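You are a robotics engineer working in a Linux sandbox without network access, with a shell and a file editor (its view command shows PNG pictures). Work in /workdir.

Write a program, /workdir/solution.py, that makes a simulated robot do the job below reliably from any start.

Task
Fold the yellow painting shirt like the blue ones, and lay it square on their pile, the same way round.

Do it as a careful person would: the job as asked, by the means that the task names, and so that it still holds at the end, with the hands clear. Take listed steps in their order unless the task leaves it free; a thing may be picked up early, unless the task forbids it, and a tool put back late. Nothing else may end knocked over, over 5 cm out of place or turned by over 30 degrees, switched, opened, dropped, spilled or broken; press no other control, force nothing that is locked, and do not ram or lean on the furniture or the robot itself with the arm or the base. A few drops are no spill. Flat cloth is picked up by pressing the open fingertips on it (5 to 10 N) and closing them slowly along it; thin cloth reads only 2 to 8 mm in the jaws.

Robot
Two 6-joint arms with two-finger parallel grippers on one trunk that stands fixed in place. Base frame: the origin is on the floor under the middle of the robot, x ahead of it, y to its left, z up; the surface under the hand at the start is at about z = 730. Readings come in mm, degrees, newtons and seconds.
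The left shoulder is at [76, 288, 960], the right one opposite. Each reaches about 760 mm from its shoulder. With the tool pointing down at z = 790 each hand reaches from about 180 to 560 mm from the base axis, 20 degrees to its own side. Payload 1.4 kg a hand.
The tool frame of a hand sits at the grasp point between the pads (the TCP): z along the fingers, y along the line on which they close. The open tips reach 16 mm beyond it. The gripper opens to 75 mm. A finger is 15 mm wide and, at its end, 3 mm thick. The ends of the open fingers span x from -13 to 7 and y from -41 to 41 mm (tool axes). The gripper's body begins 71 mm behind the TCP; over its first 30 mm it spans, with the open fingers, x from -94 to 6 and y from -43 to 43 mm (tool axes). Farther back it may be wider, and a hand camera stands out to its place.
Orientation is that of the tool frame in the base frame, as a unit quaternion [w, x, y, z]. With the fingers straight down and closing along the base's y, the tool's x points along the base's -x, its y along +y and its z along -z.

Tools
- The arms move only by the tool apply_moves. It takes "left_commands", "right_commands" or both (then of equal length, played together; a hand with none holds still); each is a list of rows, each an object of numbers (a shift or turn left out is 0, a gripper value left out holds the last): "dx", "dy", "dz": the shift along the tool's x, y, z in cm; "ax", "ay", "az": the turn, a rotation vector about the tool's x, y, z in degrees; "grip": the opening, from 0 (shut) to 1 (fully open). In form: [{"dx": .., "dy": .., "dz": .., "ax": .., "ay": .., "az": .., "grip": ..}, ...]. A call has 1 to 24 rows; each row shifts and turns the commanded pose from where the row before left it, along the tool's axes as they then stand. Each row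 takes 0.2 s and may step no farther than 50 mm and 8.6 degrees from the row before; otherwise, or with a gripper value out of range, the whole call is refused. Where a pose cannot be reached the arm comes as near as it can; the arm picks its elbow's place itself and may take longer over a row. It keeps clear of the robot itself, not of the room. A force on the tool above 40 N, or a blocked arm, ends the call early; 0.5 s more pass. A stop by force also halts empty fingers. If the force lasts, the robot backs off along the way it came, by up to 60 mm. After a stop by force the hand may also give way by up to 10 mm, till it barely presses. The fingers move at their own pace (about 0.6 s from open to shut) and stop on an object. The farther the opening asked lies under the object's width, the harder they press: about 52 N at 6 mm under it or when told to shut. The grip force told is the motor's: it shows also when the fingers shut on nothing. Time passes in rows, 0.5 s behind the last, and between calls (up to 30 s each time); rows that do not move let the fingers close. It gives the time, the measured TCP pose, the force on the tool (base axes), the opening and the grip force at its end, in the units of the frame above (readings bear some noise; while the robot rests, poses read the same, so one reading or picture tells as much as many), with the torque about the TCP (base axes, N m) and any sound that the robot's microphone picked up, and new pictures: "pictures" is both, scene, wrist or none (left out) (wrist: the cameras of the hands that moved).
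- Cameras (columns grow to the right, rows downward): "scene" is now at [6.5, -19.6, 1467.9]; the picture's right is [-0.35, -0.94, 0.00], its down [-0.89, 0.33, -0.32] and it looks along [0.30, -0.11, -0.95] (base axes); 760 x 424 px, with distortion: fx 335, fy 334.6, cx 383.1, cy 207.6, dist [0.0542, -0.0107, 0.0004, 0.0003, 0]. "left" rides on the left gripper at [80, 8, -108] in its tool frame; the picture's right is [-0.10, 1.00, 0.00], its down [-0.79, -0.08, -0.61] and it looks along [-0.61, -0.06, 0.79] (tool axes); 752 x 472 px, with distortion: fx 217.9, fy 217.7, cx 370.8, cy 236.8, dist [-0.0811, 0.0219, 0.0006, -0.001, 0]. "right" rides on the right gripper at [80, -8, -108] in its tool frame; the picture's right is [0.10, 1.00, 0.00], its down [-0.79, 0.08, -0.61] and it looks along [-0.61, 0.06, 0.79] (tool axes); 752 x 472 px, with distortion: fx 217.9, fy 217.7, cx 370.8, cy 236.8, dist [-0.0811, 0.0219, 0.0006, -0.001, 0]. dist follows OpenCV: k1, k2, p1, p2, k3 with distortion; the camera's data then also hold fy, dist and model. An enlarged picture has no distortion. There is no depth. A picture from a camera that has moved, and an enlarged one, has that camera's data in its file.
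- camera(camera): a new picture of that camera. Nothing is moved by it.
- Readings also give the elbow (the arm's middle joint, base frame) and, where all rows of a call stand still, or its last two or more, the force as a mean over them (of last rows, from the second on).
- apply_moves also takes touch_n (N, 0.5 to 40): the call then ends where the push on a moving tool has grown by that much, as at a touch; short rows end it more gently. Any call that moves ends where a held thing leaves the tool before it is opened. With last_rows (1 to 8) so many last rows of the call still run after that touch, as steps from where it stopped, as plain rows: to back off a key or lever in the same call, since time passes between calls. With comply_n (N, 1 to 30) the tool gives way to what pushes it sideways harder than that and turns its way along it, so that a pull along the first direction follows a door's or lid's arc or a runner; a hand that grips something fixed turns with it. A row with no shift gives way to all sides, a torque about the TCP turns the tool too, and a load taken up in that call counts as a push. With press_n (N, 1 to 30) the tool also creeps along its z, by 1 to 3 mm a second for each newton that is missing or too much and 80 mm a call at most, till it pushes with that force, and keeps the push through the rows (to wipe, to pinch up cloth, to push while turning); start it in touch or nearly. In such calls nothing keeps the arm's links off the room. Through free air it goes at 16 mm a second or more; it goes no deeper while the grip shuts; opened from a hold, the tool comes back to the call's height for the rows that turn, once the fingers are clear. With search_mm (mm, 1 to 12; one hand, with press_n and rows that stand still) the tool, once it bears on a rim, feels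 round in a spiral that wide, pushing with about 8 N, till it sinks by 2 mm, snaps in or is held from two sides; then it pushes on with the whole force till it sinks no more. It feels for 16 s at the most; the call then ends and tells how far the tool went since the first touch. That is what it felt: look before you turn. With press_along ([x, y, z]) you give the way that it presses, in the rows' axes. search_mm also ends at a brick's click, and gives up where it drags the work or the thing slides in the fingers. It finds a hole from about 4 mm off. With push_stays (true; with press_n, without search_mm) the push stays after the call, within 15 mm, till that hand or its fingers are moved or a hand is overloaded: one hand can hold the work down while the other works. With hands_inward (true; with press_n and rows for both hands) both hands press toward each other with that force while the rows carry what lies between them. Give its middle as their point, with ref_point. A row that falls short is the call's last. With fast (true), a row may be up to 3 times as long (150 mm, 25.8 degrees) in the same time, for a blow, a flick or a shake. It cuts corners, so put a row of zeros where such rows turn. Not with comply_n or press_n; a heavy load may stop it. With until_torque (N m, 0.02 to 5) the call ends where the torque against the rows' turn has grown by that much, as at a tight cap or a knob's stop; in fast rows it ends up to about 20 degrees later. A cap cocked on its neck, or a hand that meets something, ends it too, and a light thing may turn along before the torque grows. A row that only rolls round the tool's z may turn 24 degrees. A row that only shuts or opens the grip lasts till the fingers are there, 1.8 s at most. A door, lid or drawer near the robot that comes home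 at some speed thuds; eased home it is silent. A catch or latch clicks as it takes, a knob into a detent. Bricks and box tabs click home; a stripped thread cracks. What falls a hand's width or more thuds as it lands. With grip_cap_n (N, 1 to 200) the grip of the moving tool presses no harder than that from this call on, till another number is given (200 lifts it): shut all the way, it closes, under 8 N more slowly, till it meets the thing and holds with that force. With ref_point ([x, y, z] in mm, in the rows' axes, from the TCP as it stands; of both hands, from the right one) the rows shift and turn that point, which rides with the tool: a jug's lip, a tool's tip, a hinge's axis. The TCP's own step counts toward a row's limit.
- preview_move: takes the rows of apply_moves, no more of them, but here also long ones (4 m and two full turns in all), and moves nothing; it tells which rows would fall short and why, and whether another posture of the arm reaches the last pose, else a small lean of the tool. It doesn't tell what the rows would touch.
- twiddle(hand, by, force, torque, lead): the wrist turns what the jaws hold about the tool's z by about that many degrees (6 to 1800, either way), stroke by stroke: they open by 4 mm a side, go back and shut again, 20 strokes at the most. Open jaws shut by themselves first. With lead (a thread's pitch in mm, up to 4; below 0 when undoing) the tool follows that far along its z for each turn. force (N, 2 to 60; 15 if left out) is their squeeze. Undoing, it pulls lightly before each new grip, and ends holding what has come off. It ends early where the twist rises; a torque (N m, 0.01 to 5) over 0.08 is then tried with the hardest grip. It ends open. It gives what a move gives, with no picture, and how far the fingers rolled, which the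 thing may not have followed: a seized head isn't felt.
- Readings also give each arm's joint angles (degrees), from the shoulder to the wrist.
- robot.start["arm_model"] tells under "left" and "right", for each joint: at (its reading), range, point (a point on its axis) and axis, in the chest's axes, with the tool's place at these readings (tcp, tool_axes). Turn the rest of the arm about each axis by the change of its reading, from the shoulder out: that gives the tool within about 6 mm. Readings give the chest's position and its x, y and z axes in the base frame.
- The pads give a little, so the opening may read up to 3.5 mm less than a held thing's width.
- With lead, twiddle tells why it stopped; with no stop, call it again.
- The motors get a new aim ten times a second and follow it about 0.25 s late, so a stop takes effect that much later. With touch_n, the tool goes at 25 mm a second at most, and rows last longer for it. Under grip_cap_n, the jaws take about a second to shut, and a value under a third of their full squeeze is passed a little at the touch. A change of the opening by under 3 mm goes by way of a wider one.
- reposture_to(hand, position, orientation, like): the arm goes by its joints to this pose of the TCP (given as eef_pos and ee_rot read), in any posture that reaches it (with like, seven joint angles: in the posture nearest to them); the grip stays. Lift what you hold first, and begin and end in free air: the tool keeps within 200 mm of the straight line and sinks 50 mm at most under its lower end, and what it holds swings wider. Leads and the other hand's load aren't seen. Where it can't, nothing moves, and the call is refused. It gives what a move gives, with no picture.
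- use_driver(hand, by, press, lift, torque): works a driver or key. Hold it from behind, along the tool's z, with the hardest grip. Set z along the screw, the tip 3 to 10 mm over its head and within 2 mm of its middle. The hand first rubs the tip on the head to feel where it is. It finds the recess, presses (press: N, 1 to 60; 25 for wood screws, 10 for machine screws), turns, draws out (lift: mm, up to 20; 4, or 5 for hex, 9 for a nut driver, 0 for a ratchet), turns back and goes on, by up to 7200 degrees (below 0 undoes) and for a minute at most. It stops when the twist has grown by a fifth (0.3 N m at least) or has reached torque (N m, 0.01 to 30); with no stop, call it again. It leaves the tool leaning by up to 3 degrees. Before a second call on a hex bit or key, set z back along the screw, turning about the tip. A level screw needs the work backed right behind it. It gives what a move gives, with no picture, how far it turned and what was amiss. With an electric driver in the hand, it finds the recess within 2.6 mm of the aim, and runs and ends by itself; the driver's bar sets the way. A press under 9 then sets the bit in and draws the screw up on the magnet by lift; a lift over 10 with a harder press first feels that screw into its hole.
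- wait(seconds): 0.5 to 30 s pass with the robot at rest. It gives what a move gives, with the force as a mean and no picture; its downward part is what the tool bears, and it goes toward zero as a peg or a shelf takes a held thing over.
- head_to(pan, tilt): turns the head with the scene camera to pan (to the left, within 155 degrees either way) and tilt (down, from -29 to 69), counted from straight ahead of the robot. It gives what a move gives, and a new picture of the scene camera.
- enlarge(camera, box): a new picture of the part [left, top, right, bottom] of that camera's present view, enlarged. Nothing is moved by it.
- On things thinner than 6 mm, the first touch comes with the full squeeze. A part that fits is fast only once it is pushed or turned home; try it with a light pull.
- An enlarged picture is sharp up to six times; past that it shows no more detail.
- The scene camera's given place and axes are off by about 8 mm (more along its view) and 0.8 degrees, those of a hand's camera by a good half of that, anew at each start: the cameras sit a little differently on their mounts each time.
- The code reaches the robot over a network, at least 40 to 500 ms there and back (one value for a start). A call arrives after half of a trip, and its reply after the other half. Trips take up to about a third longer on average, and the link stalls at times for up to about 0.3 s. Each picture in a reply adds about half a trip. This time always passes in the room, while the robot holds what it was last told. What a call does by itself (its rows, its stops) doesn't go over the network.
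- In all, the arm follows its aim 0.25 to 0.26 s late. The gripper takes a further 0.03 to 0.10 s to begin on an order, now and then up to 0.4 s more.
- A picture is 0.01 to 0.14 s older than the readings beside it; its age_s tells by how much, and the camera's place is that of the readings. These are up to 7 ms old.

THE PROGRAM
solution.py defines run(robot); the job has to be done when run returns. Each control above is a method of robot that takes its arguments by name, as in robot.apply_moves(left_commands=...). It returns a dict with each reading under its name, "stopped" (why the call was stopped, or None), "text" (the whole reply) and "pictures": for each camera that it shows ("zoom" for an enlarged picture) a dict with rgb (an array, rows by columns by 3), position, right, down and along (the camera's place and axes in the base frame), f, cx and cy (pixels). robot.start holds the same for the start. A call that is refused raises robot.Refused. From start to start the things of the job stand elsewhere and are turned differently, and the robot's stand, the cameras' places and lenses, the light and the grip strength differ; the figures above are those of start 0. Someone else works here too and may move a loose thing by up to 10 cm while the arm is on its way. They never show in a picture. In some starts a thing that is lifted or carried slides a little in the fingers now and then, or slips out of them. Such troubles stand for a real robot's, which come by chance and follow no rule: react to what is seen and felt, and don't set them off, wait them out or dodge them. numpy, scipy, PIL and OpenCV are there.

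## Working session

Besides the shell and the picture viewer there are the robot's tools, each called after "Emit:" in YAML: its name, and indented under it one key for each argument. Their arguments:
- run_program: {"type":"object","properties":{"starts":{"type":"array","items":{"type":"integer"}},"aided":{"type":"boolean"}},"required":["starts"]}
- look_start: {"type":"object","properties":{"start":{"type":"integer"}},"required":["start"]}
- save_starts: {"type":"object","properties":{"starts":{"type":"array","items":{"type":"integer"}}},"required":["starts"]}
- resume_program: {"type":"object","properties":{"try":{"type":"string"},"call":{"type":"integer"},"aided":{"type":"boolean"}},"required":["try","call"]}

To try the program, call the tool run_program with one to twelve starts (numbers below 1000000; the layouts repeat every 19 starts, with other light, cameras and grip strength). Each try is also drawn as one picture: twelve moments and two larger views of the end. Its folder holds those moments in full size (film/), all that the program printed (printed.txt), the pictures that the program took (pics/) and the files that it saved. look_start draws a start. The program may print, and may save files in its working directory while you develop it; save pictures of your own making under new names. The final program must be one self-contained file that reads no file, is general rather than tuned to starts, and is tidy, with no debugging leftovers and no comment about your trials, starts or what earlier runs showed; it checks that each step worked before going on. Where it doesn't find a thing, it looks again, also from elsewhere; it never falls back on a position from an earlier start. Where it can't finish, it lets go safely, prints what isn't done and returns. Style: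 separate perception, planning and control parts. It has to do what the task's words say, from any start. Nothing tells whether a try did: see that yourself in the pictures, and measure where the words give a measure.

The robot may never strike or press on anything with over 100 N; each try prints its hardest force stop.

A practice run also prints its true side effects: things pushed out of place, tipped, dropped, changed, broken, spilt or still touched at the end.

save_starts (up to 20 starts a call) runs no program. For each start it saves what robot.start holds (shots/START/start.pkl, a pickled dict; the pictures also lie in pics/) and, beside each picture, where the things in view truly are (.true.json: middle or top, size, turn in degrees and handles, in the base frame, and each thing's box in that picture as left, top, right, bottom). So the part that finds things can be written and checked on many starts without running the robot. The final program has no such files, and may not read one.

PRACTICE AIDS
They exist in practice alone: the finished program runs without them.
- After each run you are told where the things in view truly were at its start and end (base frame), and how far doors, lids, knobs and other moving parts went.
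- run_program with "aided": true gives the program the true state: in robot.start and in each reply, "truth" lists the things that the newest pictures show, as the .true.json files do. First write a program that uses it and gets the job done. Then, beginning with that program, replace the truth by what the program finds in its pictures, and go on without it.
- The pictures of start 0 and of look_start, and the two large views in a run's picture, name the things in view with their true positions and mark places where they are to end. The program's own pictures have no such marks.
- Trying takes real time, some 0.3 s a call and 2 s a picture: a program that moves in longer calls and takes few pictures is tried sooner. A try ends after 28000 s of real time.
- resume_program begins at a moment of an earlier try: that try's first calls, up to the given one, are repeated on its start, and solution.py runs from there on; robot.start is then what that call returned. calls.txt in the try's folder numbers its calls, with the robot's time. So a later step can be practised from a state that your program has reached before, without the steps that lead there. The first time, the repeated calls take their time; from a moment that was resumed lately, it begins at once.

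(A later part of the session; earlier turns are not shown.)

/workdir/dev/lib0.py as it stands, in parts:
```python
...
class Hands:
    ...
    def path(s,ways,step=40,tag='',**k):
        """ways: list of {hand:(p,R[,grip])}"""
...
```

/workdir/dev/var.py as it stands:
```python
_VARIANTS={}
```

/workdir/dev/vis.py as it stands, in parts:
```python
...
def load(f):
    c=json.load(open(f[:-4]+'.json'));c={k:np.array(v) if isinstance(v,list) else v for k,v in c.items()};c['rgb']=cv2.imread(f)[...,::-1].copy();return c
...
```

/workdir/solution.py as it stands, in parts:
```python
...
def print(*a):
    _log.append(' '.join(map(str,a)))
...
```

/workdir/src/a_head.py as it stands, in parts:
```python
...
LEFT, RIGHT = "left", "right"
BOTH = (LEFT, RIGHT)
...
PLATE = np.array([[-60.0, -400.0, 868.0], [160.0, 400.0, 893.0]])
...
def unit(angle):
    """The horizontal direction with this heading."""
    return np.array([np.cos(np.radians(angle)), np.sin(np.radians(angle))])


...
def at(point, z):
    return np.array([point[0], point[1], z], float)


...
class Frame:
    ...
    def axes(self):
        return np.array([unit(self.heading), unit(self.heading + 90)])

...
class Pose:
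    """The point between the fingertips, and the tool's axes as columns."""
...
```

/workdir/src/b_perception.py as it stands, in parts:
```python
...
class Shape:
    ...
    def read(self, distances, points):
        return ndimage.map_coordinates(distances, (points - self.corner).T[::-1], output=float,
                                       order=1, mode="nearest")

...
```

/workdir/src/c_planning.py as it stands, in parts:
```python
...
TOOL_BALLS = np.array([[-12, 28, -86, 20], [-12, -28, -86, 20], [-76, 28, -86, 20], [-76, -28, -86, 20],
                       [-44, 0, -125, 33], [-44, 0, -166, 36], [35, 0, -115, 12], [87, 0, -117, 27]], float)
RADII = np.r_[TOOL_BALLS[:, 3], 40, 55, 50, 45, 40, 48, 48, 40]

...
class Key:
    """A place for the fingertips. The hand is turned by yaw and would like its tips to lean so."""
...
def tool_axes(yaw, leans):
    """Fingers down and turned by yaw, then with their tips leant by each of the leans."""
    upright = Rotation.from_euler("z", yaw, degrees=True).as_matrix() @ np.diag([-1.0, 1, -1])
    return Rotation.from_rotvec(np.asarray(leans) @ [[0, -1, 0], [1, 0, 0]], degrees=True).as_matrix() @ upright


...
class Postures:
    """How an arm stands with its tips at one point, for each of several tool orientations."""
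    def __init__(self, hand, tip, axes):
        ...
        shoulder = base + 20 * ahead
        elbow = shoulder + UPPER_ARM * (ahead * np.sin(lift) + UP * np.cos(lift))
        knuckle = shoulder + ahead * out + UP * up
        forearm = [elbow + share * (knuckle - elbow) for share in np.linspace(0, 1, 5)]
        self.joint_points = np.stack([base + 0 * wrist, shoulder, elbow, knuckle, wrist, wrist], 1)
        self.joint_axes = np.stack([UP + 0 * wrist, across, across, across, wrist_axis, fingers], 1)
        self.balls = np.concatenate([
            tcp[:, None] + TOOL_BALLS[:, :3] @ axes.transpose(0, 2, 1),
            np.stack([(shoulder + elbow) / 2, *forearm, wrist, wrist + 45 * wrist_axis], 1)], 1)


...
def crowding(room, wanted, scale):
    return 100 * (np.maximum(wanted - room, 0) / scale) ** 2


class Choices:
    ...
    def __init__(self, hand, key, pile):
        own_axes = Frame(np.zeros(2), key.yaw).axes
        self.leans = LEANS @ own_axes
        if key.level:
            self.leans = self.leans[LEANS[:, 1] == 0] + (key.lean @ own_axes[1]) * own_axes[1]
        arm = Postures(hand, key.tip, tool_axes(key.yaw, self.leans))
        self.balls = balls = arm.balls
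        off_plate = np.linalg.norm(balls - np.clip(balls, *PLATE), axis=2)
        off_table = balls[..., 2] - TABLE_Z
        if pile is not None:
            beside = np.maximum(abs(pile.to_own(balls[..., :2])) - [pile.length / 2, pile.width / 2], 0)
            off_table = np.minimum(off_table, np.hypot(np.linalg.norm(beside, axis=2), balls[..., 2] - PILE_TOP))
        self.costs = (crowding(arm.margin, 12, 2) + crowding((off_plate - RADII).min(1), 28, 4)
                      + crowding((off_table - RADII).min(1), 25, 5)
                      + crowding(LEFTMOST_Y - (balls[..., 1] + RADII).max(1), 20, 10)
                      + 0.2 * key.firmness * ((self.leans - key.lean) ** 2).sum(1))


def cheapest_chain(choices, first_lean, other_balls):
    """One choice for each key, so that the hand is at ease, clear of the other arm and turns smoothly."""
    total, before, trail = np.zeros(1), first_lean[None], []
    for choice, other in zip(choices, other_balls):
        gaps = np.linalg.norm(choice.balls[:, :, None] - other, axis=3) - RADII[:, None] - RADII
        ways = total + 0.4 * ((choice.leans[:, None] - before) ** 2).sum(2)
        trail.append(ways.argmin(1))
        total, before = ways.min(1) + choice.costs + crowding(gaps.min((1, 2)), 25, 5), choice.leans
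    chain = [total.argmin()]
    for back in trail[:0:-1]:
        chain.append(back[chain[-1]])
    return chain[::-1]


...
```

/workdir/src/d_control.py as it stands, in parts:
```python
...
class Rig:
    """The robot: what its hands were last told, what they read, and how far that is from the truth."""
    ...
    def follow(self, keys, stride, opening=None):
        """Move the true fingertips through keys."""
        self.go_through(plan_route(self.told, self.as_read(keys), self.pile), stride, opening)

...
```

```bash
cd /workdir && cat > dev/e6.py <<'EOF'

def run(robot):
    import pickle
    rig=Rig(robot);rng=np.random.default_rng(int(abs(robot.start['left_eef_pos'][0])*10))
    rig.follow([{LEFT:Key(at((380,200),930),0),RIGHT:Key(at((380,-200),930),0)}],40)
    out=[]
    def row(a,b):
        return dict(zip(("dx","dy","dz","ax","ay","az"),map(float,np.r_[a.axes.T@(b.tcp-a.tcp)/10,Rotation.from_matrix(a.axes.T@b.axes).as_rotvec(degrees=True)])))
    while len(out)<150:
        side=rng.choice([1,-1]);fam=len(out)%2
        if fam==0:
            h=rng.uniform(-12,12);p=np.array([rng.uniform(205,300),rng.uniform(-150,150)]);q=p+rng.uniform(330,375)*unit(h)
            a,b=BOTH[::side]
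            K={a:Key(at(p,750),h+rng.uniform(-20,20),np.array([rng.uniform(-40,-5),rng.uniform(-10,10)])),b:Key(at(q,750),h+rng.uniform(-20,20),np.array([rng.uniform(10,50),rng.uniform(-10,10)]))}
        else:
            h=-side*rng.uniform(50,90);m=np.array([rng.uniform(370,450),rng.uniform(-60,100)]);d=rng.uniform(55,80)
            K={hand:Key(at(m+e*d,750),h+side*90,-rng.uniform(0,25)*e+rng.uniform(0,30)*unit(h)) for hand,e in zip(BOTH,(unit(h+90),unit(h-90)))}
        P={h:Pose(k.tip,tool_axes(k.yaw,k.lean)) for h,k in K.items()};A={h:Postures(h,p.tip,p.axes) for h,p in P.items()}
        if min(a.margin[0] for a in A.values())<6: continue
        if min((np.linalg.norm(a.balls[0]-np.clip(a.balls[0],*PLATE),axis=1)-RADII).min() for a in A.values())<18: continue
        g=(np.linalg.norm(A[LEFT].balls[0][:,None]-A[RIGHT].balls[0],axis=2)-RADII-RADII[:,None])
        if not -35<g.min()<25: continue
        rows={}
        for h,s in zip(BOTH,(1,-1)):
            mid=Pose(P[h].tip+[0,s*80,0],P[h].axes);rows[h+'_commands']=[row(rig.told[h],mid),row(mid,P[h])]
        r=robot.preview_move(**rows)
        out.append(dict(fam=fam,P={h:(p.tip,p.axes) for h,p in P.items()},g=g,text=r['text']))
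    pickle.dump(out,open('prev.pkl','wb'));print(out[0]['text'][:600])
EOF
cat src/a_head.py src/b_perception.py src/c_planning.py src/d_control.py dev/e6.py > solution.py
```

```text
(no output)
```

Emit:
run_program:
  starts: [1,2]
  aided: true

```text
start 1: the program ran to its end; ended at 65 s after 151 calls; force stops 0; side effects: none; picture: runs/009_start1/film.png
truly, at the start (base frame, mm): yellow painting shirt middle [416.0, 81.0, 732.0], its own corners (two of the hem, then the upper outer ends) [[196.0, 262.0, 732.0], [174.0, -70.0, 732.0], [514.0, -179.0, 733.0], [547.0, 325.0, 733.0]], the middle of its top edge [619.0, 67.0, 732.0], 100% lying open; folded painting shirt middle [308.0, -383.0, 761.0], turned -89.0 degrees; folded painting shirt middle [306.0, -380.0, 740.0], turned -91.0 degrees
truly, at the end (base frame, mm): yellow painting shirt middle [416.0, 81.0, 732.0], its own corners (two of the hem, then the upper outer ends) [[196.0, 262.0, 732.0], [174.0, -70.0, 732.0], [514.0, -179.0, 733.0], [547.0, 325.0, 733.0]], the middle of its top edge [619.0, 67.0, 732.0], 100% lying open; folded painting shirt middle [308.0, -383.0, 761.0], turned -89.0 degrees; folded painting shirt middle [306.0, -380.0, 740.0], turned -91.0 degrees
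every row is in reach

start 2: the program ran to its end; ended at 13 s after 151 calls; force stops 0; side effects: none; picture: runs/009_start2/film.png
truly, at the start (base frame, mm): yellow painting shirt middle [470.0, -23.0, 732.0], its own corners (two of the hem, then the upper outer ends) [[263.0, 173.0, 732.0], [218.0, -156.0, 732.0], [549.0, -289.0, 733.0], [618.0, 211.0, 733.0]], the middle of its top edge [671.0, -51.0, 732.0], 100% lying open; folded painting shirt middle [358.0, -483.0, 761.0], turned -89.0 degrees; folded painting shirt middle [356.0, -480.0, 740.0], turned -91.0 degrees
truly, at the end (base frame, mm): yellow painting shirt middle [470.0, -23.0, 732.0], its own corners (two of the hem, then the upper outer ends) [[263.0, 173.0, 732.0], [218.0, -156.0, 732.0], [549.0, -289.0, 733.0], [618.0, 211.0, 733.0]], the middle of its top edge [671.0, -51.0, 732.0], 100% lying open; folded painting shirt middle [358.0, -483.0, 761.0], turned -89.0 degrees; folded painting shirt middle [356.0, -480.0, 740.0], turned -91.0 degrees
every row is in reach
```

```bash
cd /workdir && python3 -c "
import pickle,numpy as np,re,collections
D=sum([pickle.load(open(f'runs/009_start{s}/prev.pkl','rb')) for s in (1,2)],[])
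print(collections.Counter(re.sub('[0-9.]+','N',d['text'])[:170] for d in D))
for fam in (0,1):
  G=collections.defaultdict(list)
  for d in D:
    if d['fam']==fam: G[tuple(sorted(map(int,np.unravel_index(d['g'].argmin(),d['g'].shape))))].append((int(d['g'].min()),'every' in d['text']))
  for k,v in G.items(): print(fam,k,'ok',sorted(a for a,b in v if b)[:10],'bad',sorted(a for a,b in v if not b)[-10:])
"
```

```text
Counter({'every row is in reach': 176, 'left hand would fall short: row N (row N: the arm would meet the other arm; short by N mm and N degrees; another posture of the arm reaches the last pose)\nright hand woul': 102, 'left hand would fall short: row N (row N: the arm would meet the other arm; short by N mm and N degrees; another posture of the arm reaches the last pose)': 14, 'left hand would fall short: row N (row N: the arm would meet the other arm; short by N mm and N degrees; no clear posture reaches the last pose from here; it does with th': 6, 'right hand would fall short: row N (row N: the arm would meet the other arm; short by N mm and N degrees; another posture of the arm reaches the last pose)': 2})
0 (12, 13) ok [-14, -12, -11, -9, -7, -6, 1, 4, 4, 7] bad [-13, -12, -12, -11, -10, -6, -4, -1, 13, 16]
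0 (13, 13) ok [-12, -9, -8, -8, -8, -4, 0, 14, 15, 19] bad [-15, -15, -14, -14, -13, -5, -2, -2, 0, 0]
0 (11, 13) ok [-32, -32, -30, -29, -25, -25, -25, -19, -17, -16] bad [-32, -25, -24, -24, -24, -14]
0 (7, 15) ok [-12, -11, -9, -4, -3, 4, 5, 8, 8, 10] bad [-21, -20, -17, -10, -9, -1, 1, 2, 8, 11]
0 (14, 15) ok [13] bad [18]
0 (10, 13) ok [-25, -12, 3, 23] bad []
0 (13, 15) ok [] bad [-8]
0 (13, 14) ok [-3] bad []
0 (11, 12) ok [] bad [-17]
1 (3, 7) ok [-33, -26, -25, -25, -22, -20, -17, -17, -15, -14] bad [-23, -18, -17, -13, -13, -7, 4]
1 (4, 7) ok [-28, -26, -26, -26, -24, -24, -24, -24, -19, -17] bad [-27, -27, -23, -23, -22, -21, -21, -18, -14, -13]
1 (7, 15) ok [-27, -19, -16, -14, -11, -7, -4, -2, 2, 3] bad [-17, -16, -15, -14, -14, -11, -11, -7, -5, 0]
1 (2, 7) ok [-32, -25, -25, -24, -23, -23, -22, -22, -22, -22] bad [-10, 0]
1 (7, 14) ok [-16] bad [-19, -4]
1 (11, 13) ok [] bad [-31, -21, -17]
1 (9, 13) ok [] bad [-34, -5]
1 (10, 13) ok [] bad [-22]
```

```bash
cd /workdir && python3 - <<'EOF'
s=open('dev/e6.py').read()
s=s.replace("if not -35<g.min()<25: continue","if not -55<g.min()<-15: continue")
s=s.replace("mid=Pose(P[h].tip+[0,s*80,0],P[h].axes);rows[h+'_commands']=[row(rig.told[h],mid),row(mid,P[h])]",
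"W=[rig.told[h]]+[Pose(P[h].tip+[0,s*d,0],P[h].axes) for d in [130]+list(range(66,-1,-3))];rows[h+'_commands']=[row(a,b) for a,b in zip(W,W[1:])]")
s=s.replace("h=rng.uniform(-12,12);","h=rng.uniform(-5,22)*side;").replace("h+rng.uniform(-20,20),np","rng.uniform(-35,35),np").replace("rng.uniform(-10,10)","rng.uniform(-15,15)").replace("rng.uniform(55,80)","rng.uniform(35,70)").replace("len(out)<150","len(out)<100")
open('dev/e6.py','w').write(s)
EOF
cat src/a_head.py src/b_perception.py src/c_planning.py src/d_control.py dev/e6.py > solution.py
```

```text
(no output)
```

Emit:
run_program:
  starts: [1,2,3,4]
  aided: true

```text
start 1: the program ran to its end; ended at 45 s after 101 calls; force stops 0; side effects: none; picture: runs/010_start1/film.png
truly, at the start (base frame, mm): yellow painting shirt middle [416.0, 81.0, 732.0], its own corners (two of the hem, then the upper outer ends) [[196.0, 262.0, 732.0], [174.0, -70.0, 732.0], [514.0, -179.0, 733.0], [547.0, 325.0, 733.0]], the middle of its top edge [619.0, 67.0, 732.0], 100% lying open; folded painting shirt middle [308.0, -383.0, 761.0], turned -89.0 degrees; folded painting shirt middle [306.0, -380.0, 740.0], turned -91.0 degrees
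truly, at the end (base frame, mm): yellow painting shirt middle [416.0, 81.0, 732.0], its own corners (two of the hem, then the upper outer ends) [[196.0, 262.0, 732.0], [174.0, -70.0, 732.0], [514.0, -179.0, 733.0], [547.0, 325.0, 733.0]], the middle of its top edge [619.0, 67.0, 732.0], 100% lying open; folded painting shirt middle [308.0, -383.0, 761.0], turned -89.0 degrees; folded painting shirt middle [306.0, -380.0, 740.0], turned -91.0 degrees
every row is in reach

start 2: the program ran to its end; ended at 10 s after 101 calls; force stops 0; side effects: none; picture: runs/010_start2/film.png
truly, at the start (base frame, mm): yellow painting shirt middle [470.0, -23.0, 732.0], its own corners (two of the hem, then the upper outer ends) [[263.0, 173.0, 732.0], [218.0, -156.0, 732.0], [549.0, -289.0, 733.0], [618.0, 211.0, 733.0]], the middle of its top edge [671.0, -51.0, 732.0], 100% lying open; folded painting shirt middle [358.0, -483.0, 761.0], turned -89.0 degrees; folded painting shirt middle [356.0, -480.0, 740.0], turned -91.0 degrees
truly, at the end (base frame, mm): yellow painting shirt middle [470.0, -23.0, 732.0], its own corners (two of the hem, then the upper outer ends) [[263.0, 173.0, 732.0], [218.0, -156.0, 732.0], [549.0, -289.0, 733.0], [618.0, 211.0, 733.0]], the middle of its top edge [671.0, -51.0, 732.0], 100% lying open; folded painting shirt middle [358.0, -483.0, 761.0], turned -89.0 degrees; folded painting shirt middle [356.0, -480.0, 740.0], turned -91.0 degrees
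every row is in reach

start 3: the program ran to its end; ended at 13 s after 101 calls; force stops 0; side effects: none; picture: runs/010_start3/film.png
truly, at the start (base frame, mm): yellow painting shirt middle [490.0, 10.0, 732.0], its own corners (two of the hem, then the upper outer ends) [[261.0, 180.0, 732.0], [256.0, -153.0, 732.0], [601.0, -244.0, 733.0], [608.0, 260.0, 733.0]], the middle of its top edge [693.0, 7.0, 732.0], 100% lying open; folded painting shirt middle [358.0, -483.0, 761.0], turned -89.0 degrees; folded painting shirt middle [356.0, -480.0, 740.0], turned -91.0 degrees
truly, at the end (base frame, mm): yellow painting shirt middle [490.0, 10.0, 732.0], its own corners (two of the hem, then the upper outer ends) [[261.0, 180.0, 732.0], [256.0, -153.0, 732.0], [601.0, -244.0, 733.0], [608.0, 260.0, 733.0]], the middle of its top edge [693.0, 7.0, 732.0], 100% lying open; folded painting shirt middle [358.0, -483.0, 761.0], turned -89.0 degrees; folded painting shirt middle [356.0, -480.0, 740.0], turned -91.0 degrees
every row is in reach

start 4: the program ran to its end; ended at 47 s after 101 calls; force stops 0; side effects: none; picture: runs/010_start4/film.png
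truly, at the start (base frame, mm): yellow painting shirt middle [440.0, 7.0, 732.0], its own corners (two of the hem, then the upper outer ends) [[201.0, 162.0, 732.0], [217.0, -170.0, 732.0], [567.0, -239.0, 732.0], [542.0, 265.0, 733.0]], the middle of its top edge [643.0, 17.0, 732.0], 100% lying open; folded painting shirt middle [308.0, -483.0, 761.0], turned -89.0 degrees; folded painting shirt middle [306.0, -480.0, 740.0], turned -91.0 degrees
truly, at the end (base frame, mm): yellow painting shirt middle [440.0, 7.0, 732.0], its own corners (two of the hem, then the upper outer ends) [[201.0, 162.0, 732.0], [217.0, -170.0, 732.0], [567.0, -239.0, 732.0], [542.0, 265.0, 733.0]], the middle of its top edge [643.0, 17.0, 732.0], 100% lying open; folded painting shirt middle [308.0, -483.0, 761.0], turned -89.0 degrees; folded painting shirt middle [306.0, -480.0, 740.0], turned -91.0 degrees
every row is in reach
```

```bash
cd /workdir && python3 -c "
import pickle,glob
D=pickle.load(open('runs/010_start1/prev.pkl','rb'))
for d in D[:4]: print(d['text'][:400])
"
```

```text
every row is in reach
every row is in reach
every row is in reach
every row is in reach
```

```bash
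cd /workdir && cat > dev/selfc.py <<'EOF'
import pickle,numpy as np,re,collections,sys,types
M=types.ModuleType('sol');sys.modules['sol']=M
exec(''.join(open(f'/workdir/src/{f}.py').read() for f in('a_head','b_perception','c_planning','d_control')),M.__dict__)
D=sum([pickle.load(open(f'/workdir/runs/010_start{s}/prev.pkl','rb')) for s in (1,2,3,4)],[])
offs=[130]+list(range(66,-1,-3));S=[]
for d in D:
    m=[int(x) for x in re.findall(r'would fall short: rows? (\d+)',d['text'])]
    if m and 'other arm' not in d['text']: continue
    if m and min(m)<=2: continue
    o=offs[min(m)-1]+1.5 if m else 0
    S.append((d['fam'],bool(m),{h:(d['P'][h][0]+[0,s*o,0],d['P'][h][1]) for h,s in zip(M.BOTH,(1,-1))}))
if __name__=='__main__':
    print([d['text'][:300] for d in D if 'short' in d['text']][:2],len(S))
    G=collections.defaultdict(list)
    for fam,hit,P in S:
        B=[M.Postures(h,*P[h]).balls[0] for h in M.BOTH];g=np.linalg.norm(B[0][:,None]-B[1],axis=2)-M.RADII-M.RADII[:,None]
        G[fam,tuple(sorted(map(int,np.unravel_index(g.argmin(),g.shape)))),hit].append(g.min())
    for k in sorted(G): print(k,len(G[k]),np.percentile(G[k],[0,25,50,75,100]).round())
EOF
python3 dev/selfc.py
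```

```text
['left hand would fall short: row 2 (row 2: the arm would meet the other arm; short by 23.0 mm and 0.0 degrees; another posture of the arm reaches the last pose)\nright hand would fall short: row 2 (row 2: the arm would meet the other arm; short by 23.0 mm and 0.0 degrees; another posture of the arm re', 'left hand would fall short: row 2, 3 (row 2: the arm would meet the other arm; short by 21.0 mm and 0.0 degrees; another posture of the arm reaches the last pose)\nright hand would fall short: row 2, 3 (row 2: the arm would meet the other arm; short by 11.0 mm and 0.0 degrees; no clear posture reache'] 362
(0, (7, 15), False) 2 [-23. -21. -19. -18. -16.]
(0, (7, 15), True) 2 [4. 5. 5. 6. 6.]
(0, (10, 13), False) 5 [-44. -44. -42. -34. -18.]
(0, (11, 12), False) 2 [-20. -20. -20. -20. -20.]
(0, (11, 13), False) 59 [-53. -41. -34. -30. -16.]
(0, (11, 13), True) 1 [-23. -23. -23. -23. -23.]
(0, (11, 15), False) 1 [-24. -24. -24. -24. -24.]
(0, (12, 12), False) 1 [-40. -40. -40. -40. -40.]
(0, (12, 13), False) 57 [-54. -45. -38. -26. -15.]
(0, (12, 13), True) 2 [-6. -5. -3. -1.  0.]
(0, (13, 13), False) 28 [-54. -41. -33. -27. -16.]
(0, (13, 13), True) 2 [-1. -1. -0.  1.  1.]
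(0, (13, 14), False) 1 [-27. -27. -27. -27. -27.]
(0, (13, 14), True) 1 [-2. -2. -2. -2. -2.]
(0, (13, 15), False) 1 [-19. -19. -19. -19. -19.]
(0, (13, 15), True) 2 [22. 22. 22. 23. 23.]
(1, (2, 7), False) 12 [-36. -26. -22. -19. -16.]
(1, (3, 7), False) 16 [-33. -25. -23. -20. -17.]
(1, (4, 7), False) 118 [-53. -41. -31. -25. -15.]
(1, (4, 7), True) 1 [-34. -34. -34. -34. -34.]
(1, (7, 14), False) 6 [-42. -35. -24. -17. -16.]
(1, (7, 14), True) 2 [-27. -26. -25. -24. -24.]
(1, (7, 15), False) 24 [-35. -27. -23. -17. -15.]
(1, (7, 15), True) 7 [-16. -13.  -7.  -3.   1.]
(1, (10, 13), False) 1 [-25. -25. -25. -25. -25.]
(1, (11, 13), False) 1 [-51. -51. -51. -51. -51.]
(1, (12, 13), False) 2 [-47. -42. -37. -33. -28.]
(1, (14, 15), False) 5 [-39. -34. -23. -19. -18.]
```

```bash
cd /workdir && sed -i 's/\[130\]+list(range(66,-1,-3))/[110,0]/' dev/e6.py && cat src/a_head.py src/b_perception.py src/c_planning.py src/d_control.py dev/e6.py > solution.py
```

```text
(no output)
```

Emit:
run_program:
  starts: [1,2,3]
  aided: true

```text
start 1: the program ran to its end; ended at 45 s after 101 calls; force stops 0; side effects: none; picture: runs/011_start1/film.png
truly, at the start (base frame, mm): yellow painting shirt middle [416.0, 81.0, 732.0], its own corners (two of the hem, then the upper outer ends) [[196.0, 262.0, 732.0], [174.0, -70.0, 732.0], [514.0, -179.0, 733.0], [547.0, 325.0, 733.0]], the middle of its top edge [619.0, 67.0, 732.0], 100% lying open; folded painting shirt middle [308.0, -383.0, 761.0], turned -89.0 degrees; folded painting shirt middle [306.0, -380.0, 740.0], turned -91.0 degrees
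truly, at the end (base frame, mm): yellow painting shirt middle [416.0, 81.0, 732.0], its own corners (two of the hem, then the upper outer ends) [[196.0, 262.0, 732.0], [174.0, -70.0, 732.0], [514.0, -179.0, 733.0], [547.0, 325.0, 733.0]], the middle of its top edge [619.0, 67.0, 732.0], 100% lying open; folded painting shirt middle [308.0, -383.0, 761.0], turned -89.0 degrees; folded painting shirt middle [306.0, -380.0, 740.0], turned -91.0 degrees
left hand would fall short: row 2 (row 2: the arm would meet the other arm; short by 67.0 mm and 0.0 degrees; another posture of the arm reaches the last pose)
right hand would fall short: row 2 (row 2: the arm would meet the other arm; short by 61.0 mm and 0.0 degrees; another posture of the arm reaches the last pose)

start 2: the program ran to its end; ended at 9 s after 101 calls; force stops 0; side effects: none; picture: runs/011_start2/film.png
truly, at the start (base frame, mm): yellow painting shirt middle [470.0, -23.0, 732.0], its own corners (two of the hem, then the upper outer ends) [[263.0, 173.0, 732.0], [218.0, -156.0, 732.0], [549.0, -289.0, 733.0], [618.0, 211.0, 733.0]], the middle of its top edge [671.0, -51.0, 732.0], 100% lying open; folded painting shirt middle [358.0, -483.0, 761.0], turned -89.0 degrees; folded painting shirt middle [356.0, -480.0, 740.0], turned -91.0 degrees
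truly, at the end (base frame, mm): yellow painting shirt middle [470.0, -23.0, 732.0], its own corners (two of the hem, then the upper outer ends) [[263.0, 173.0, 732.0], [218.0, -156.0, 732.0], [549.0, -289.0, 733.0], [618.0, 211.0, 733.0]], the middle of its top edge [671.0, -51.0, 732.0], 100% lying open; folded painting shirt middle [358.0, -483.0, 761.0], turned -89.0 degrees; folded painting shirt middle [356.0, -480.0, 740.0], turned -91.0 degrees
left hand would fall short: row 2 (row 2: the arm would meet the other arm; short by 78.0 mm and 0.0 degrees; another posture of the arm reaches the last pose)
right hand would fall short: row 2 (row 2: the arm would meet the other arm; short by 63.0 mm and 0.0 degrees; another posture of the arm reaches the last pose)

start 3: the program ran to its end; ended at 12 s after 101 calls; force stops 0; side effects: none; picture: runs/011_start3/film.png
truly, at the start (base frame, mm): yellow painting shirt middle [490.0, 10.0, 732.0], its own corners (two of the hem, then the upper outer ends) [[261.0, 180.0, 732.0], [256.0, -153.0, 732.0], [601.0, -244.0, 733.0], [608.0, 260.0, 733.0]], the middle of its top edge [693.0, 7.0, 732.0], 100% lying open; folded painting shirt middle [358.0, -483.0, 761.0], turned -89.0 degrees; folded painting shirt middle [356.0, -480.0, 740.0], turned -91.0 degrees
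truly, at the end (base frame, mm): yellow painting shirt middle [490.0, 10.0, 732.0], its own corners (two of the hem, then the upper outer ends) [[261.0, 180.0, 732.0], [256.0, -153.0, 732.0], [601.0, -244.0, 733.0], [608.0, 260.0, 733.0]], the middle of its top edge [693.0, 7.0, 732.0], 100% lying open; folded painting shirt middle [358.0, -483.0, 761.0], turned -89.0 degrees; folded painting shirt middle [356.0, -480.0, 740.0], turned -91.0 degrees
every row is in reach
```

```bash
cd /workdir && python3 - <<'EOF'
s=open('dev/selfc.py').read()
a=s.index("D=sum");b=s.index("if __name__")
s=s[:a]+'''import glob
D=sum([pickle.load(open(f,'rb')) for f in glob.glob('/workdir/runs/009*/prev.pkl')+glob.glob('/workdir/runs/011*/prev.pkl')],[]);S=[]
for d in D:
    m={h:float(x) for h,x in re.findall(r'(left|right) hand would fall short: row 2 \\(row 2: the arm would meet the other arm; short by ([0-9.]+)',d['text'])}
    if 'row 1' in d['text'] or (not m and 'short' in d['text']): continue
    S.append((d['fam'],bool(m),{h:(d['P'][h][0]+[0,s*m.get(h,0),0],d['P'][h][1]) for h,s in zip(M.BOTH,(1,-1))}))
'''+s[b:].replace("print([d['text'][:300] for d in D if 'short' in d['text']][:2],len(S))","print(len(S))")
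open('dev/selfc.py','w').write(s)
EOF
python3 dev/selfc.py
```

```text
600
(0, (7, 15), False) 21 [-13.   5.  12.  19.  25.]
(0, (7, 15), True) 31 [-17.  -5.   2.   5.  10.]
(0, (10, 13), False) 6 [-34. -23. -15.  -1.  24.]
(0, (10, 13), True) 1 [-29. -29. -29. -29. -29.]
(0, (11, 12), False) 2 [-46. -45. -43. -41. -40.]
(0, (11, 13), False) 49 [-54. -32. -19.  -2.  17.]
(0, (11, 13), True) 21 [-40. -32. -27. -19.  11.]
(0, (12, 12), False) 1 [-31. -31. -31. -31. -31.]
(0, (12, 13), False) 26 [-52. -32. -11.   7.  24.]
(0, (12, 13), True) 27 [-17. -14.  -9.  -5.  21.]
(0, (12, 15), True) 1 [4. 4. 4. 4. 4.]
(0, (13, 13), False) 12 [-46. -10.  -8.   3.  19.]
(0, (13, 13), True) 71 [-15.  -7.  -1.   2.  13.]
(0, (13, 14), False) 1 [-4. -4. -4. -4. -4.]
(0, (13, 14), True) 4 [-8. -3.  0.  2.  3.]
(0, (13, 15), True) 15 [16. 19. 21. 23. 24.]
(0, (14, 15), False) 1 [13. 13. 13. 13. 13.]
(0, (14, 15), True) 10 [-7.  5. 10. 14. 23.]
(1, (0, 3), True) 1 [-5. -5. -5. -5. -5.]
(1, (1, 2), True) 1 [1. 1. 1. 1. 1.]
(1, (2, 7), False) 37 [-32. -23. -16.  -6.  20.]
(1, (3, 7), False) 42 [-34. -21. -12.   4.  15.]
(1, (4, 7), False) 44 [-48. -33. -27. -24. -16.]
(1, (4, 7), True) 20 [-36. -31. -27. -20. -11.]
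(1, (7, 14), False) 2 [-17. -17. -17. -17. -17.]
(1, (7, 14), True) 11 [-40. -31. -25. -21.   5.]
(1, (7, 15), False) 24 [-27. -17.  -6.   5.  17.]
(1, (7, 15), True) 115 [-33. -18. -11.  -4.   6.]
(1, (9, 13), True) 2 [-14.  -9.  -5.  -0.   4.]
(1, (14, 15), True) 1 [-13. -13. -13. -13. -13.]
```

```bash
cd /workdir && cat > dev/selffit.py <<'EOF'
import sys;sys.path.insert(0,'/workdir/dev')
from selfc import *
from scipy.optimize import least_squares
np.set_printoptions(precision=0,suppress=True,linewidth=200)
fam=np.array([s[0] for s in S]);hit=np.array([s[1] for s in S])
A=[[M.Postures(h,*s[2][h]) for h in M.BOTH] for s in S]
B0=np.array([[a.balls[0] for a in p] for p in A]);JA=np.array([[a.joint_axes[0] for a in p] for p in A]);JP=np.array([[a.joint_points[0] for a in p] for p in A])
R=np.array([[s[2][h][1] for h in M.BOTH] for s in S])
wr=JP[:,:,4];wa=JA[:,:,4];lk=(JP[:,:,3]-wr)/74
def gaps(x):
    B=B0.copy();rad=np.r_[M.RADII,30].astype(float)
    B[:,:,15]=wr+x[0]*wa+x[1]*lk;n=wr+x[2]*wa+x[3]*lk
    B=np.concatenate([B,n[:,:,None]],2);rad[[4,5,9,10,11,12,13,14,15,16]]=x[4:14]
    g=np.linalg.norm(B[:,0,:,None]-B[:,1,None],axis=3)-rad-rad[:,None]
    return g.min((1,2))
x0=np.r_[45,0,45,45,33,36,55,50,45,40,48,48,40,30.]
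def res(x):
    g=gaps(x);return np.r_[np.where(hit,g,np.minimum(g+6,0)),(x-x0)*0.3]
f=least_squares(res,x0,loss='soft_l1',f_scale=4);print(f.x);g=gaps(f.x)
for a in(0,1):
    for b in(0,1): print(a,b,np.percentile(g[(fam==a)&(hit==b)],[0,5,25,50,75,95,100]))
EOF
python3 dev/selffit.py
```

```text
[ 74.  -9.  94.  41. -61.  24.  54.  34.   8.  26.  46.  24.  11.   6.]
0 0 [-42. -23.  -3.   9.  21.  34.  47.]
0 1 [-14.  -9.  -2.   2.   5.  10.  16.]
1 0 [-34. -26. -17. -11.  -1.  14.  20.]
1 1 [-16. -11.  -6.  -1.   2.   7.  23.]
```

```bash
cd /workdir && sed -i 's/np.minimum(g+6,0)),(x-x0)\*0.3/np.minimum(g+25,0)),(x-x0)*0.4/' dev/selffit.py && python3 dev/selffit.py; python3 -c "
import sys;sys.path.insert(0,'/workdir/dev')
from selfc import *
v=[float(x) for d in D for x in re.findall('short by ([0-9.]+)',d['text'])];print(np.percentile(v,[0,5,25,50,100]))"
```

```text
[74. -8. 92. 38.  6. 25. 54. 25. 17. 28. 46. 26. 12.  8.]
0 0 [-42. -25.  -4.   7.  21.  34.  50.]
0 1 [-15. -10.  -3.   0.   5.   8.  13.]
1 0 [-34. -26. -19. -12.  -2.  14.  20.]
1 1 [-17. -11.  -6.  -1.   2.   7.  23.]
[  3.  10.  16.  26. 107.]
```

View /workdir/runs/007_start3/film.png

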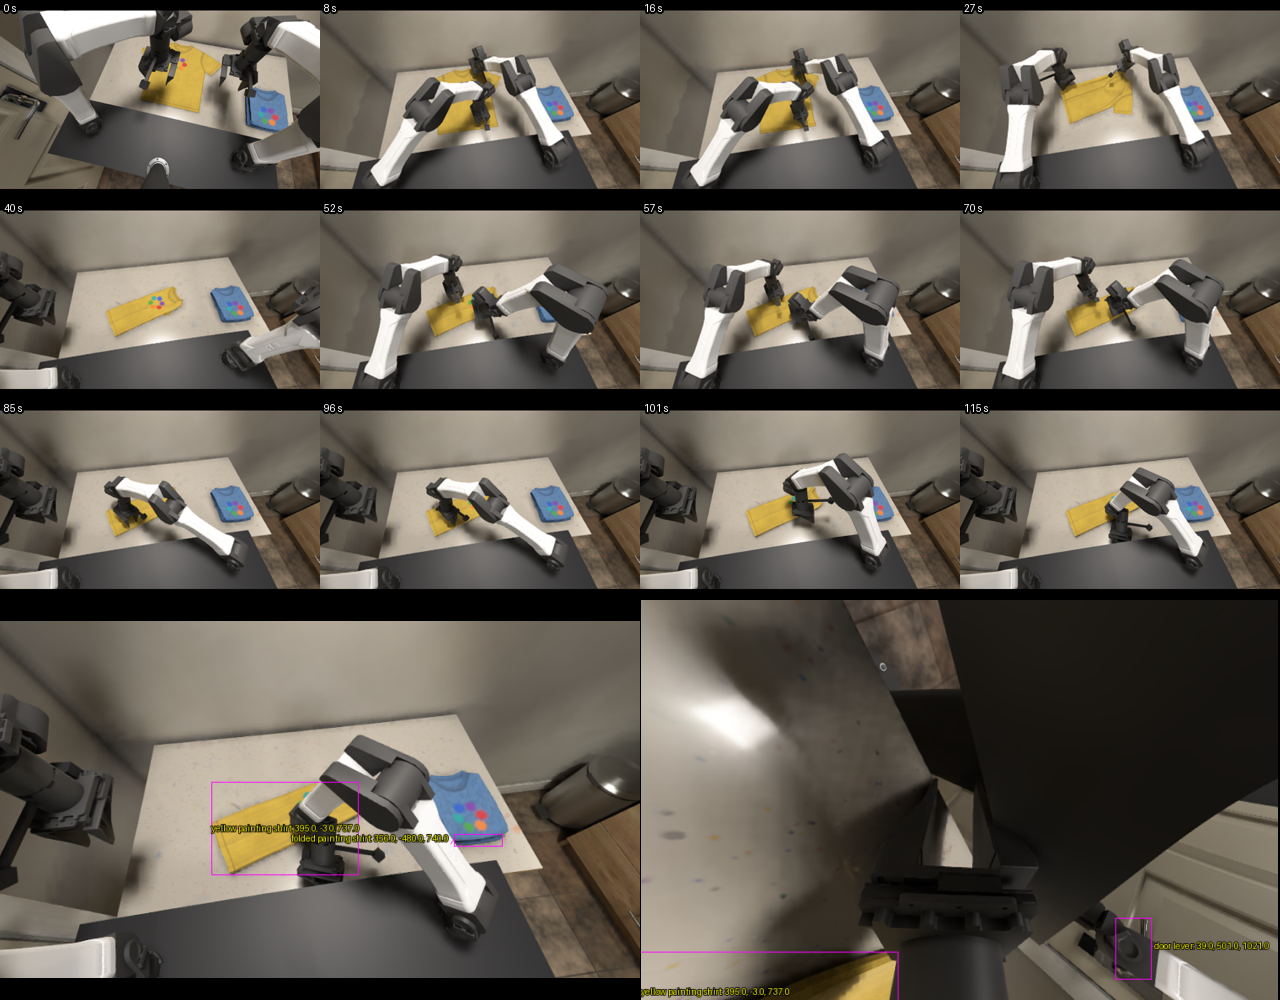

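```bash
cd /workdir && python3 - <<'EOF'
s=open('src/c_planning.py').read()
s=s.replace("[-44, 0, -125, 33], [-44, 0, -166, 36],","[-44, 0, -125, 28], [-44, 0, -166, 30],")
s=s.replace("RADII = np.r_[TOOL_BALLS[:, 3], 40, 55, 50, 45, 40, 48, 48, 40]","RADII = np.r_[TOOL_BALLS[:, 3], 40, 55, 42, 30, 32, 46, 26, 28]")
s=s.replace("*forearm, wrist, wrist + 45 * wrist_axis], 1)], 1)","*forearm, wrist + 60 * wrist_axis,\n                      (wrist + knuckle) / 2 + 70 * wrist_axis], 1)], 1)")
s=s.replace("np.clip(balls, *PLATE), axis=2)","np.clip(balls, PLATE[0] * [1, 1, 0], PLATE[1]), axis=2)")
s=s.replace("crowding(gaps.min((1, 2)), 25, 5)","crowding(gaps.min((1, 2)), 22, 5)")
open('src/c_planning.py','w').write(s)
EOF
python3 dev/selfc.py | grep True;  (OMP_NUM_THREADS=1 python3 dev/dry2.py 0 3 5 > /tmp/a.txt & OMP_NUM_THREADS=1 python3 dev/dry2.py 8 13 17 > /tmp/b.txt; wait; cat /tmp/a.txt /tmp/b.txt)
```

```text
(0, (5, 15), True) 16 [-21.  -7.  -4.   0.   9.]
(0, (7, 14), True) 30 [-15.  -3.   3.   7.  12.]
(0, (7, 15), True) 2 [-24. -20. -15. -11.  -6.]
(0, (10, 13), True) 2 [-19. -18. -18. -18. -17.]
(0, (11, 13), True) 12 [-23. -16. -13. -10.  -2.]
(0, (11, 15), True) 1 [-16. -16. -16. -16. -16.]
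(0, (12, 13), True) 16 [-11.  -6.  -4.  -2.   3.]
(0, (12, 15), True) 6 [-11.  -9.  -8.  -4.  -1.]
(0, (13, 13), True) 51 [-11.  -4.   0.   4.   8.]
(0, (13, 15), True) 45 [-21. -10.  -5.  -0.   5.]
(1, (1, 2), True) 1 [1. 1. 1. 1. 1.]
(1, (2, 7), True) 5 [-10.  -9.  -7.  -7.  -3.]
(1, (3, 7), True) 1 [-7. -7. -7. -7. -7.]
(1, (4, 7), True) 29 [-31. -23. -18. -12.  -1.]
(1, (5, 7), True) 3 [-22. -18. -15. -12.  -9.]
(1, (5, 15), True) 1 [-12. -12. -12. -12. -12.]
(1, (7, 14), True) 104 [-23.  -7.  -4.  -0.  16.]
(1, (7, 15), True) 2 [-17. -14. -11.  -8.  -5.]
(1, (9, 13), True) 1 [-12. -12. -12. -12. -12.]
(1, (9, 15), True) 1 [6. 6. 6. 6. 6.]
(1, (13, 15), True) 3 [-11. -10.  -9.  -4.   1.]
== 0 t83 cpu11 side -1 costs [867, 661] twist [0, 0] [ 27. -10.] [-12. -16.] [ 7. -4.] [-9. 39.] [0. 0.] [16. 16.]
   !! take1 arms 7 [207.   3. 728.][-36.  -2.]
   !! take1 arms 7 [207.   3. 728.][-36.  -2.]
   !! take1 arms 7 [207.   3. 728.][-36.  -2.]
   !! take1 arms 4 [207.   3. 734.][-36.  -2.]
   !! lift arms 9 [203.  -2. 760.][-33.   5.]
   !! out walll 6 [665.  45. 800.][ 34. -14.]
   !! back walll 11 [659.  47. 812.][ 34. -14.]
   !! take2 arms 9 [456. -88. 804.][-11.   4.]
   !! take2 arms 7 [456. -88. 759.][-11.   6.]
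   !! take2 arms 9 [456. -88. 734.][-11.   4.]
   !! take2 arms 9 [456. -88. 734.][-11.   4.]
   !! take2 arms 9 [456. -88. 746.][-11.   4.]
   !! lift2 arms 9 [457. -86. 759.][-12.   9.]
== 3 t84 cpu12 side -1 costs [504, 302] twist [0, -8] [ 28. -10.] [-11. -16.] [ 7. -4.] [-9. 39.] [0. 0.] [16.  0.]
   !! take1 arms -6 [286. 109. 802.][-4.  0.]
   !! take1 arms 3 [286. 109. 743.][-8.  0.]
   !! take1 arms 5 [286. 109. 731.][-8.  0.]
   !! take1 arms 5 [286. 109. 731.][-8.  0.]
   !! take1 arms 3 [286. 109. 744.][-8.  0.]
   !! take2 arms 9 [456. -88. 804.][-11.   4.]
   !! take2 arms 7 [456. -88. 759.][-11.   6.]
   !! take2 arms 9 [456. -88. 734.][-11.   4.]
   !! take2 arms 9 [456. -88. 734.][-11.   4.]
   !! take2 arms 9 [456. -88. 746.][-11.   4.]
   !! lift2 arms 9 [457. -86. 759.][-12.   9.]
== 5 t86 cpu12 side -1 costs [3489, 2671] twist [-32, 0] [ 28. -10.] [-11. -16.] [ 7. -4.] [-9. 39.] [0. 0.] [28.  0.]
   !! take1 ikr -6 [275. 184. 802.][-11.   5.]
   !! take1 ikr 2 [275. 184. 750.][-7.  4.]
   !! take1 ikr 3 [275. 184. 737.][-7.  4.]
   !! take1 ikr 3 [275. 184. 737.][-7.  4.]
   !! take1 ikr 2 [275. 184. 744.][-7.  4.]
   !! take2 arms -8 [456. -32. 804.][-4.  1.]
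   !! take2 arms -10 [456. -32. 796.][-5.  5.]
   !! take2 arms -0 [456. -32. 733.][-8.  3.]
   !! take2 arms -0 [456. -32. 733.][-8.  3.]
   !! take2 arms -3 [452. -35. 729.][-8.  3.]
   !! lift2 arms -5 [456. -31. 754.][-7.  7.]
== 8 t87 cpu12 side 1 costs [438, 438] twist [0, 8] [-11.  16.] [28. 10.] [ -5. -45.] [ 8. -5.] [0. 0.] [ 8. -0.]
   !! take1 arms 9 [632. -34. 802.][39.  7.]
   !! take2 arms 9 [324.  40. 804.][15.  5.]
   !! take2 arms 9 [324.  40. 747.][15.  5.]
   !! take2 arms 9 [324.  40. 734.][15.  5.]
   !! take2 arms 9 [324.  40. 734.][15.  5.]
   !! take2 arms 9 [324.  40. 746.][15.  5.]
   !! lift2 arms 12 [325.  38. 758.][14.  7.]
== 13 t88 cpu11 side 1 costs [1087, 17834] twist [0, 24] [-10.   7.] [27. 10.] [ -5. -45.] [ 8. -5.] [0. 0.] [-20.   0.]
   !! take1 arms 14 [568.  69. 734.][33. 13.]
   !! out wallr 8 [663. -34. 800.][34. 14.]
   !! take2 arms 9 [324.  46. 804.][15.  5.]
   !! take2 arms 9 [324.  46. 747.][15.  5.]
   !! take2 arms 9 [324.  46. 734.][15.  5.]
   !! take2 arms 9 [324.  46. 734.][15.  5.]
   !! take2 arms 9 [324.  46. 746.][15.  5.]
   !! lift2 arms 12 [325.  44. 757.][14.  7.]
== 17 t88 cpu12 side 1 costs [1207, 19616] twist [0, 32] [-12.  16.] [27. 10.] [ -5. -45.] [ 8. -5.] [0. 0.] [ 8. -0.]
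   !! take2 arms 9 [324.  46. 804.][15.  5.]
   !! take2 arms 9 [324.  46. 734.][15.  5.]
   !! take2 arms 9 [324.  46. 734.][15.  5.]
   !! take2 arms 9 [324.  46. 734.][15.  5.]
   !! take2 arms 9 [324.  46. 746.][15.  5.]
   !! lift2 arms 12 [325.  44. 757.][14.  7.]
```

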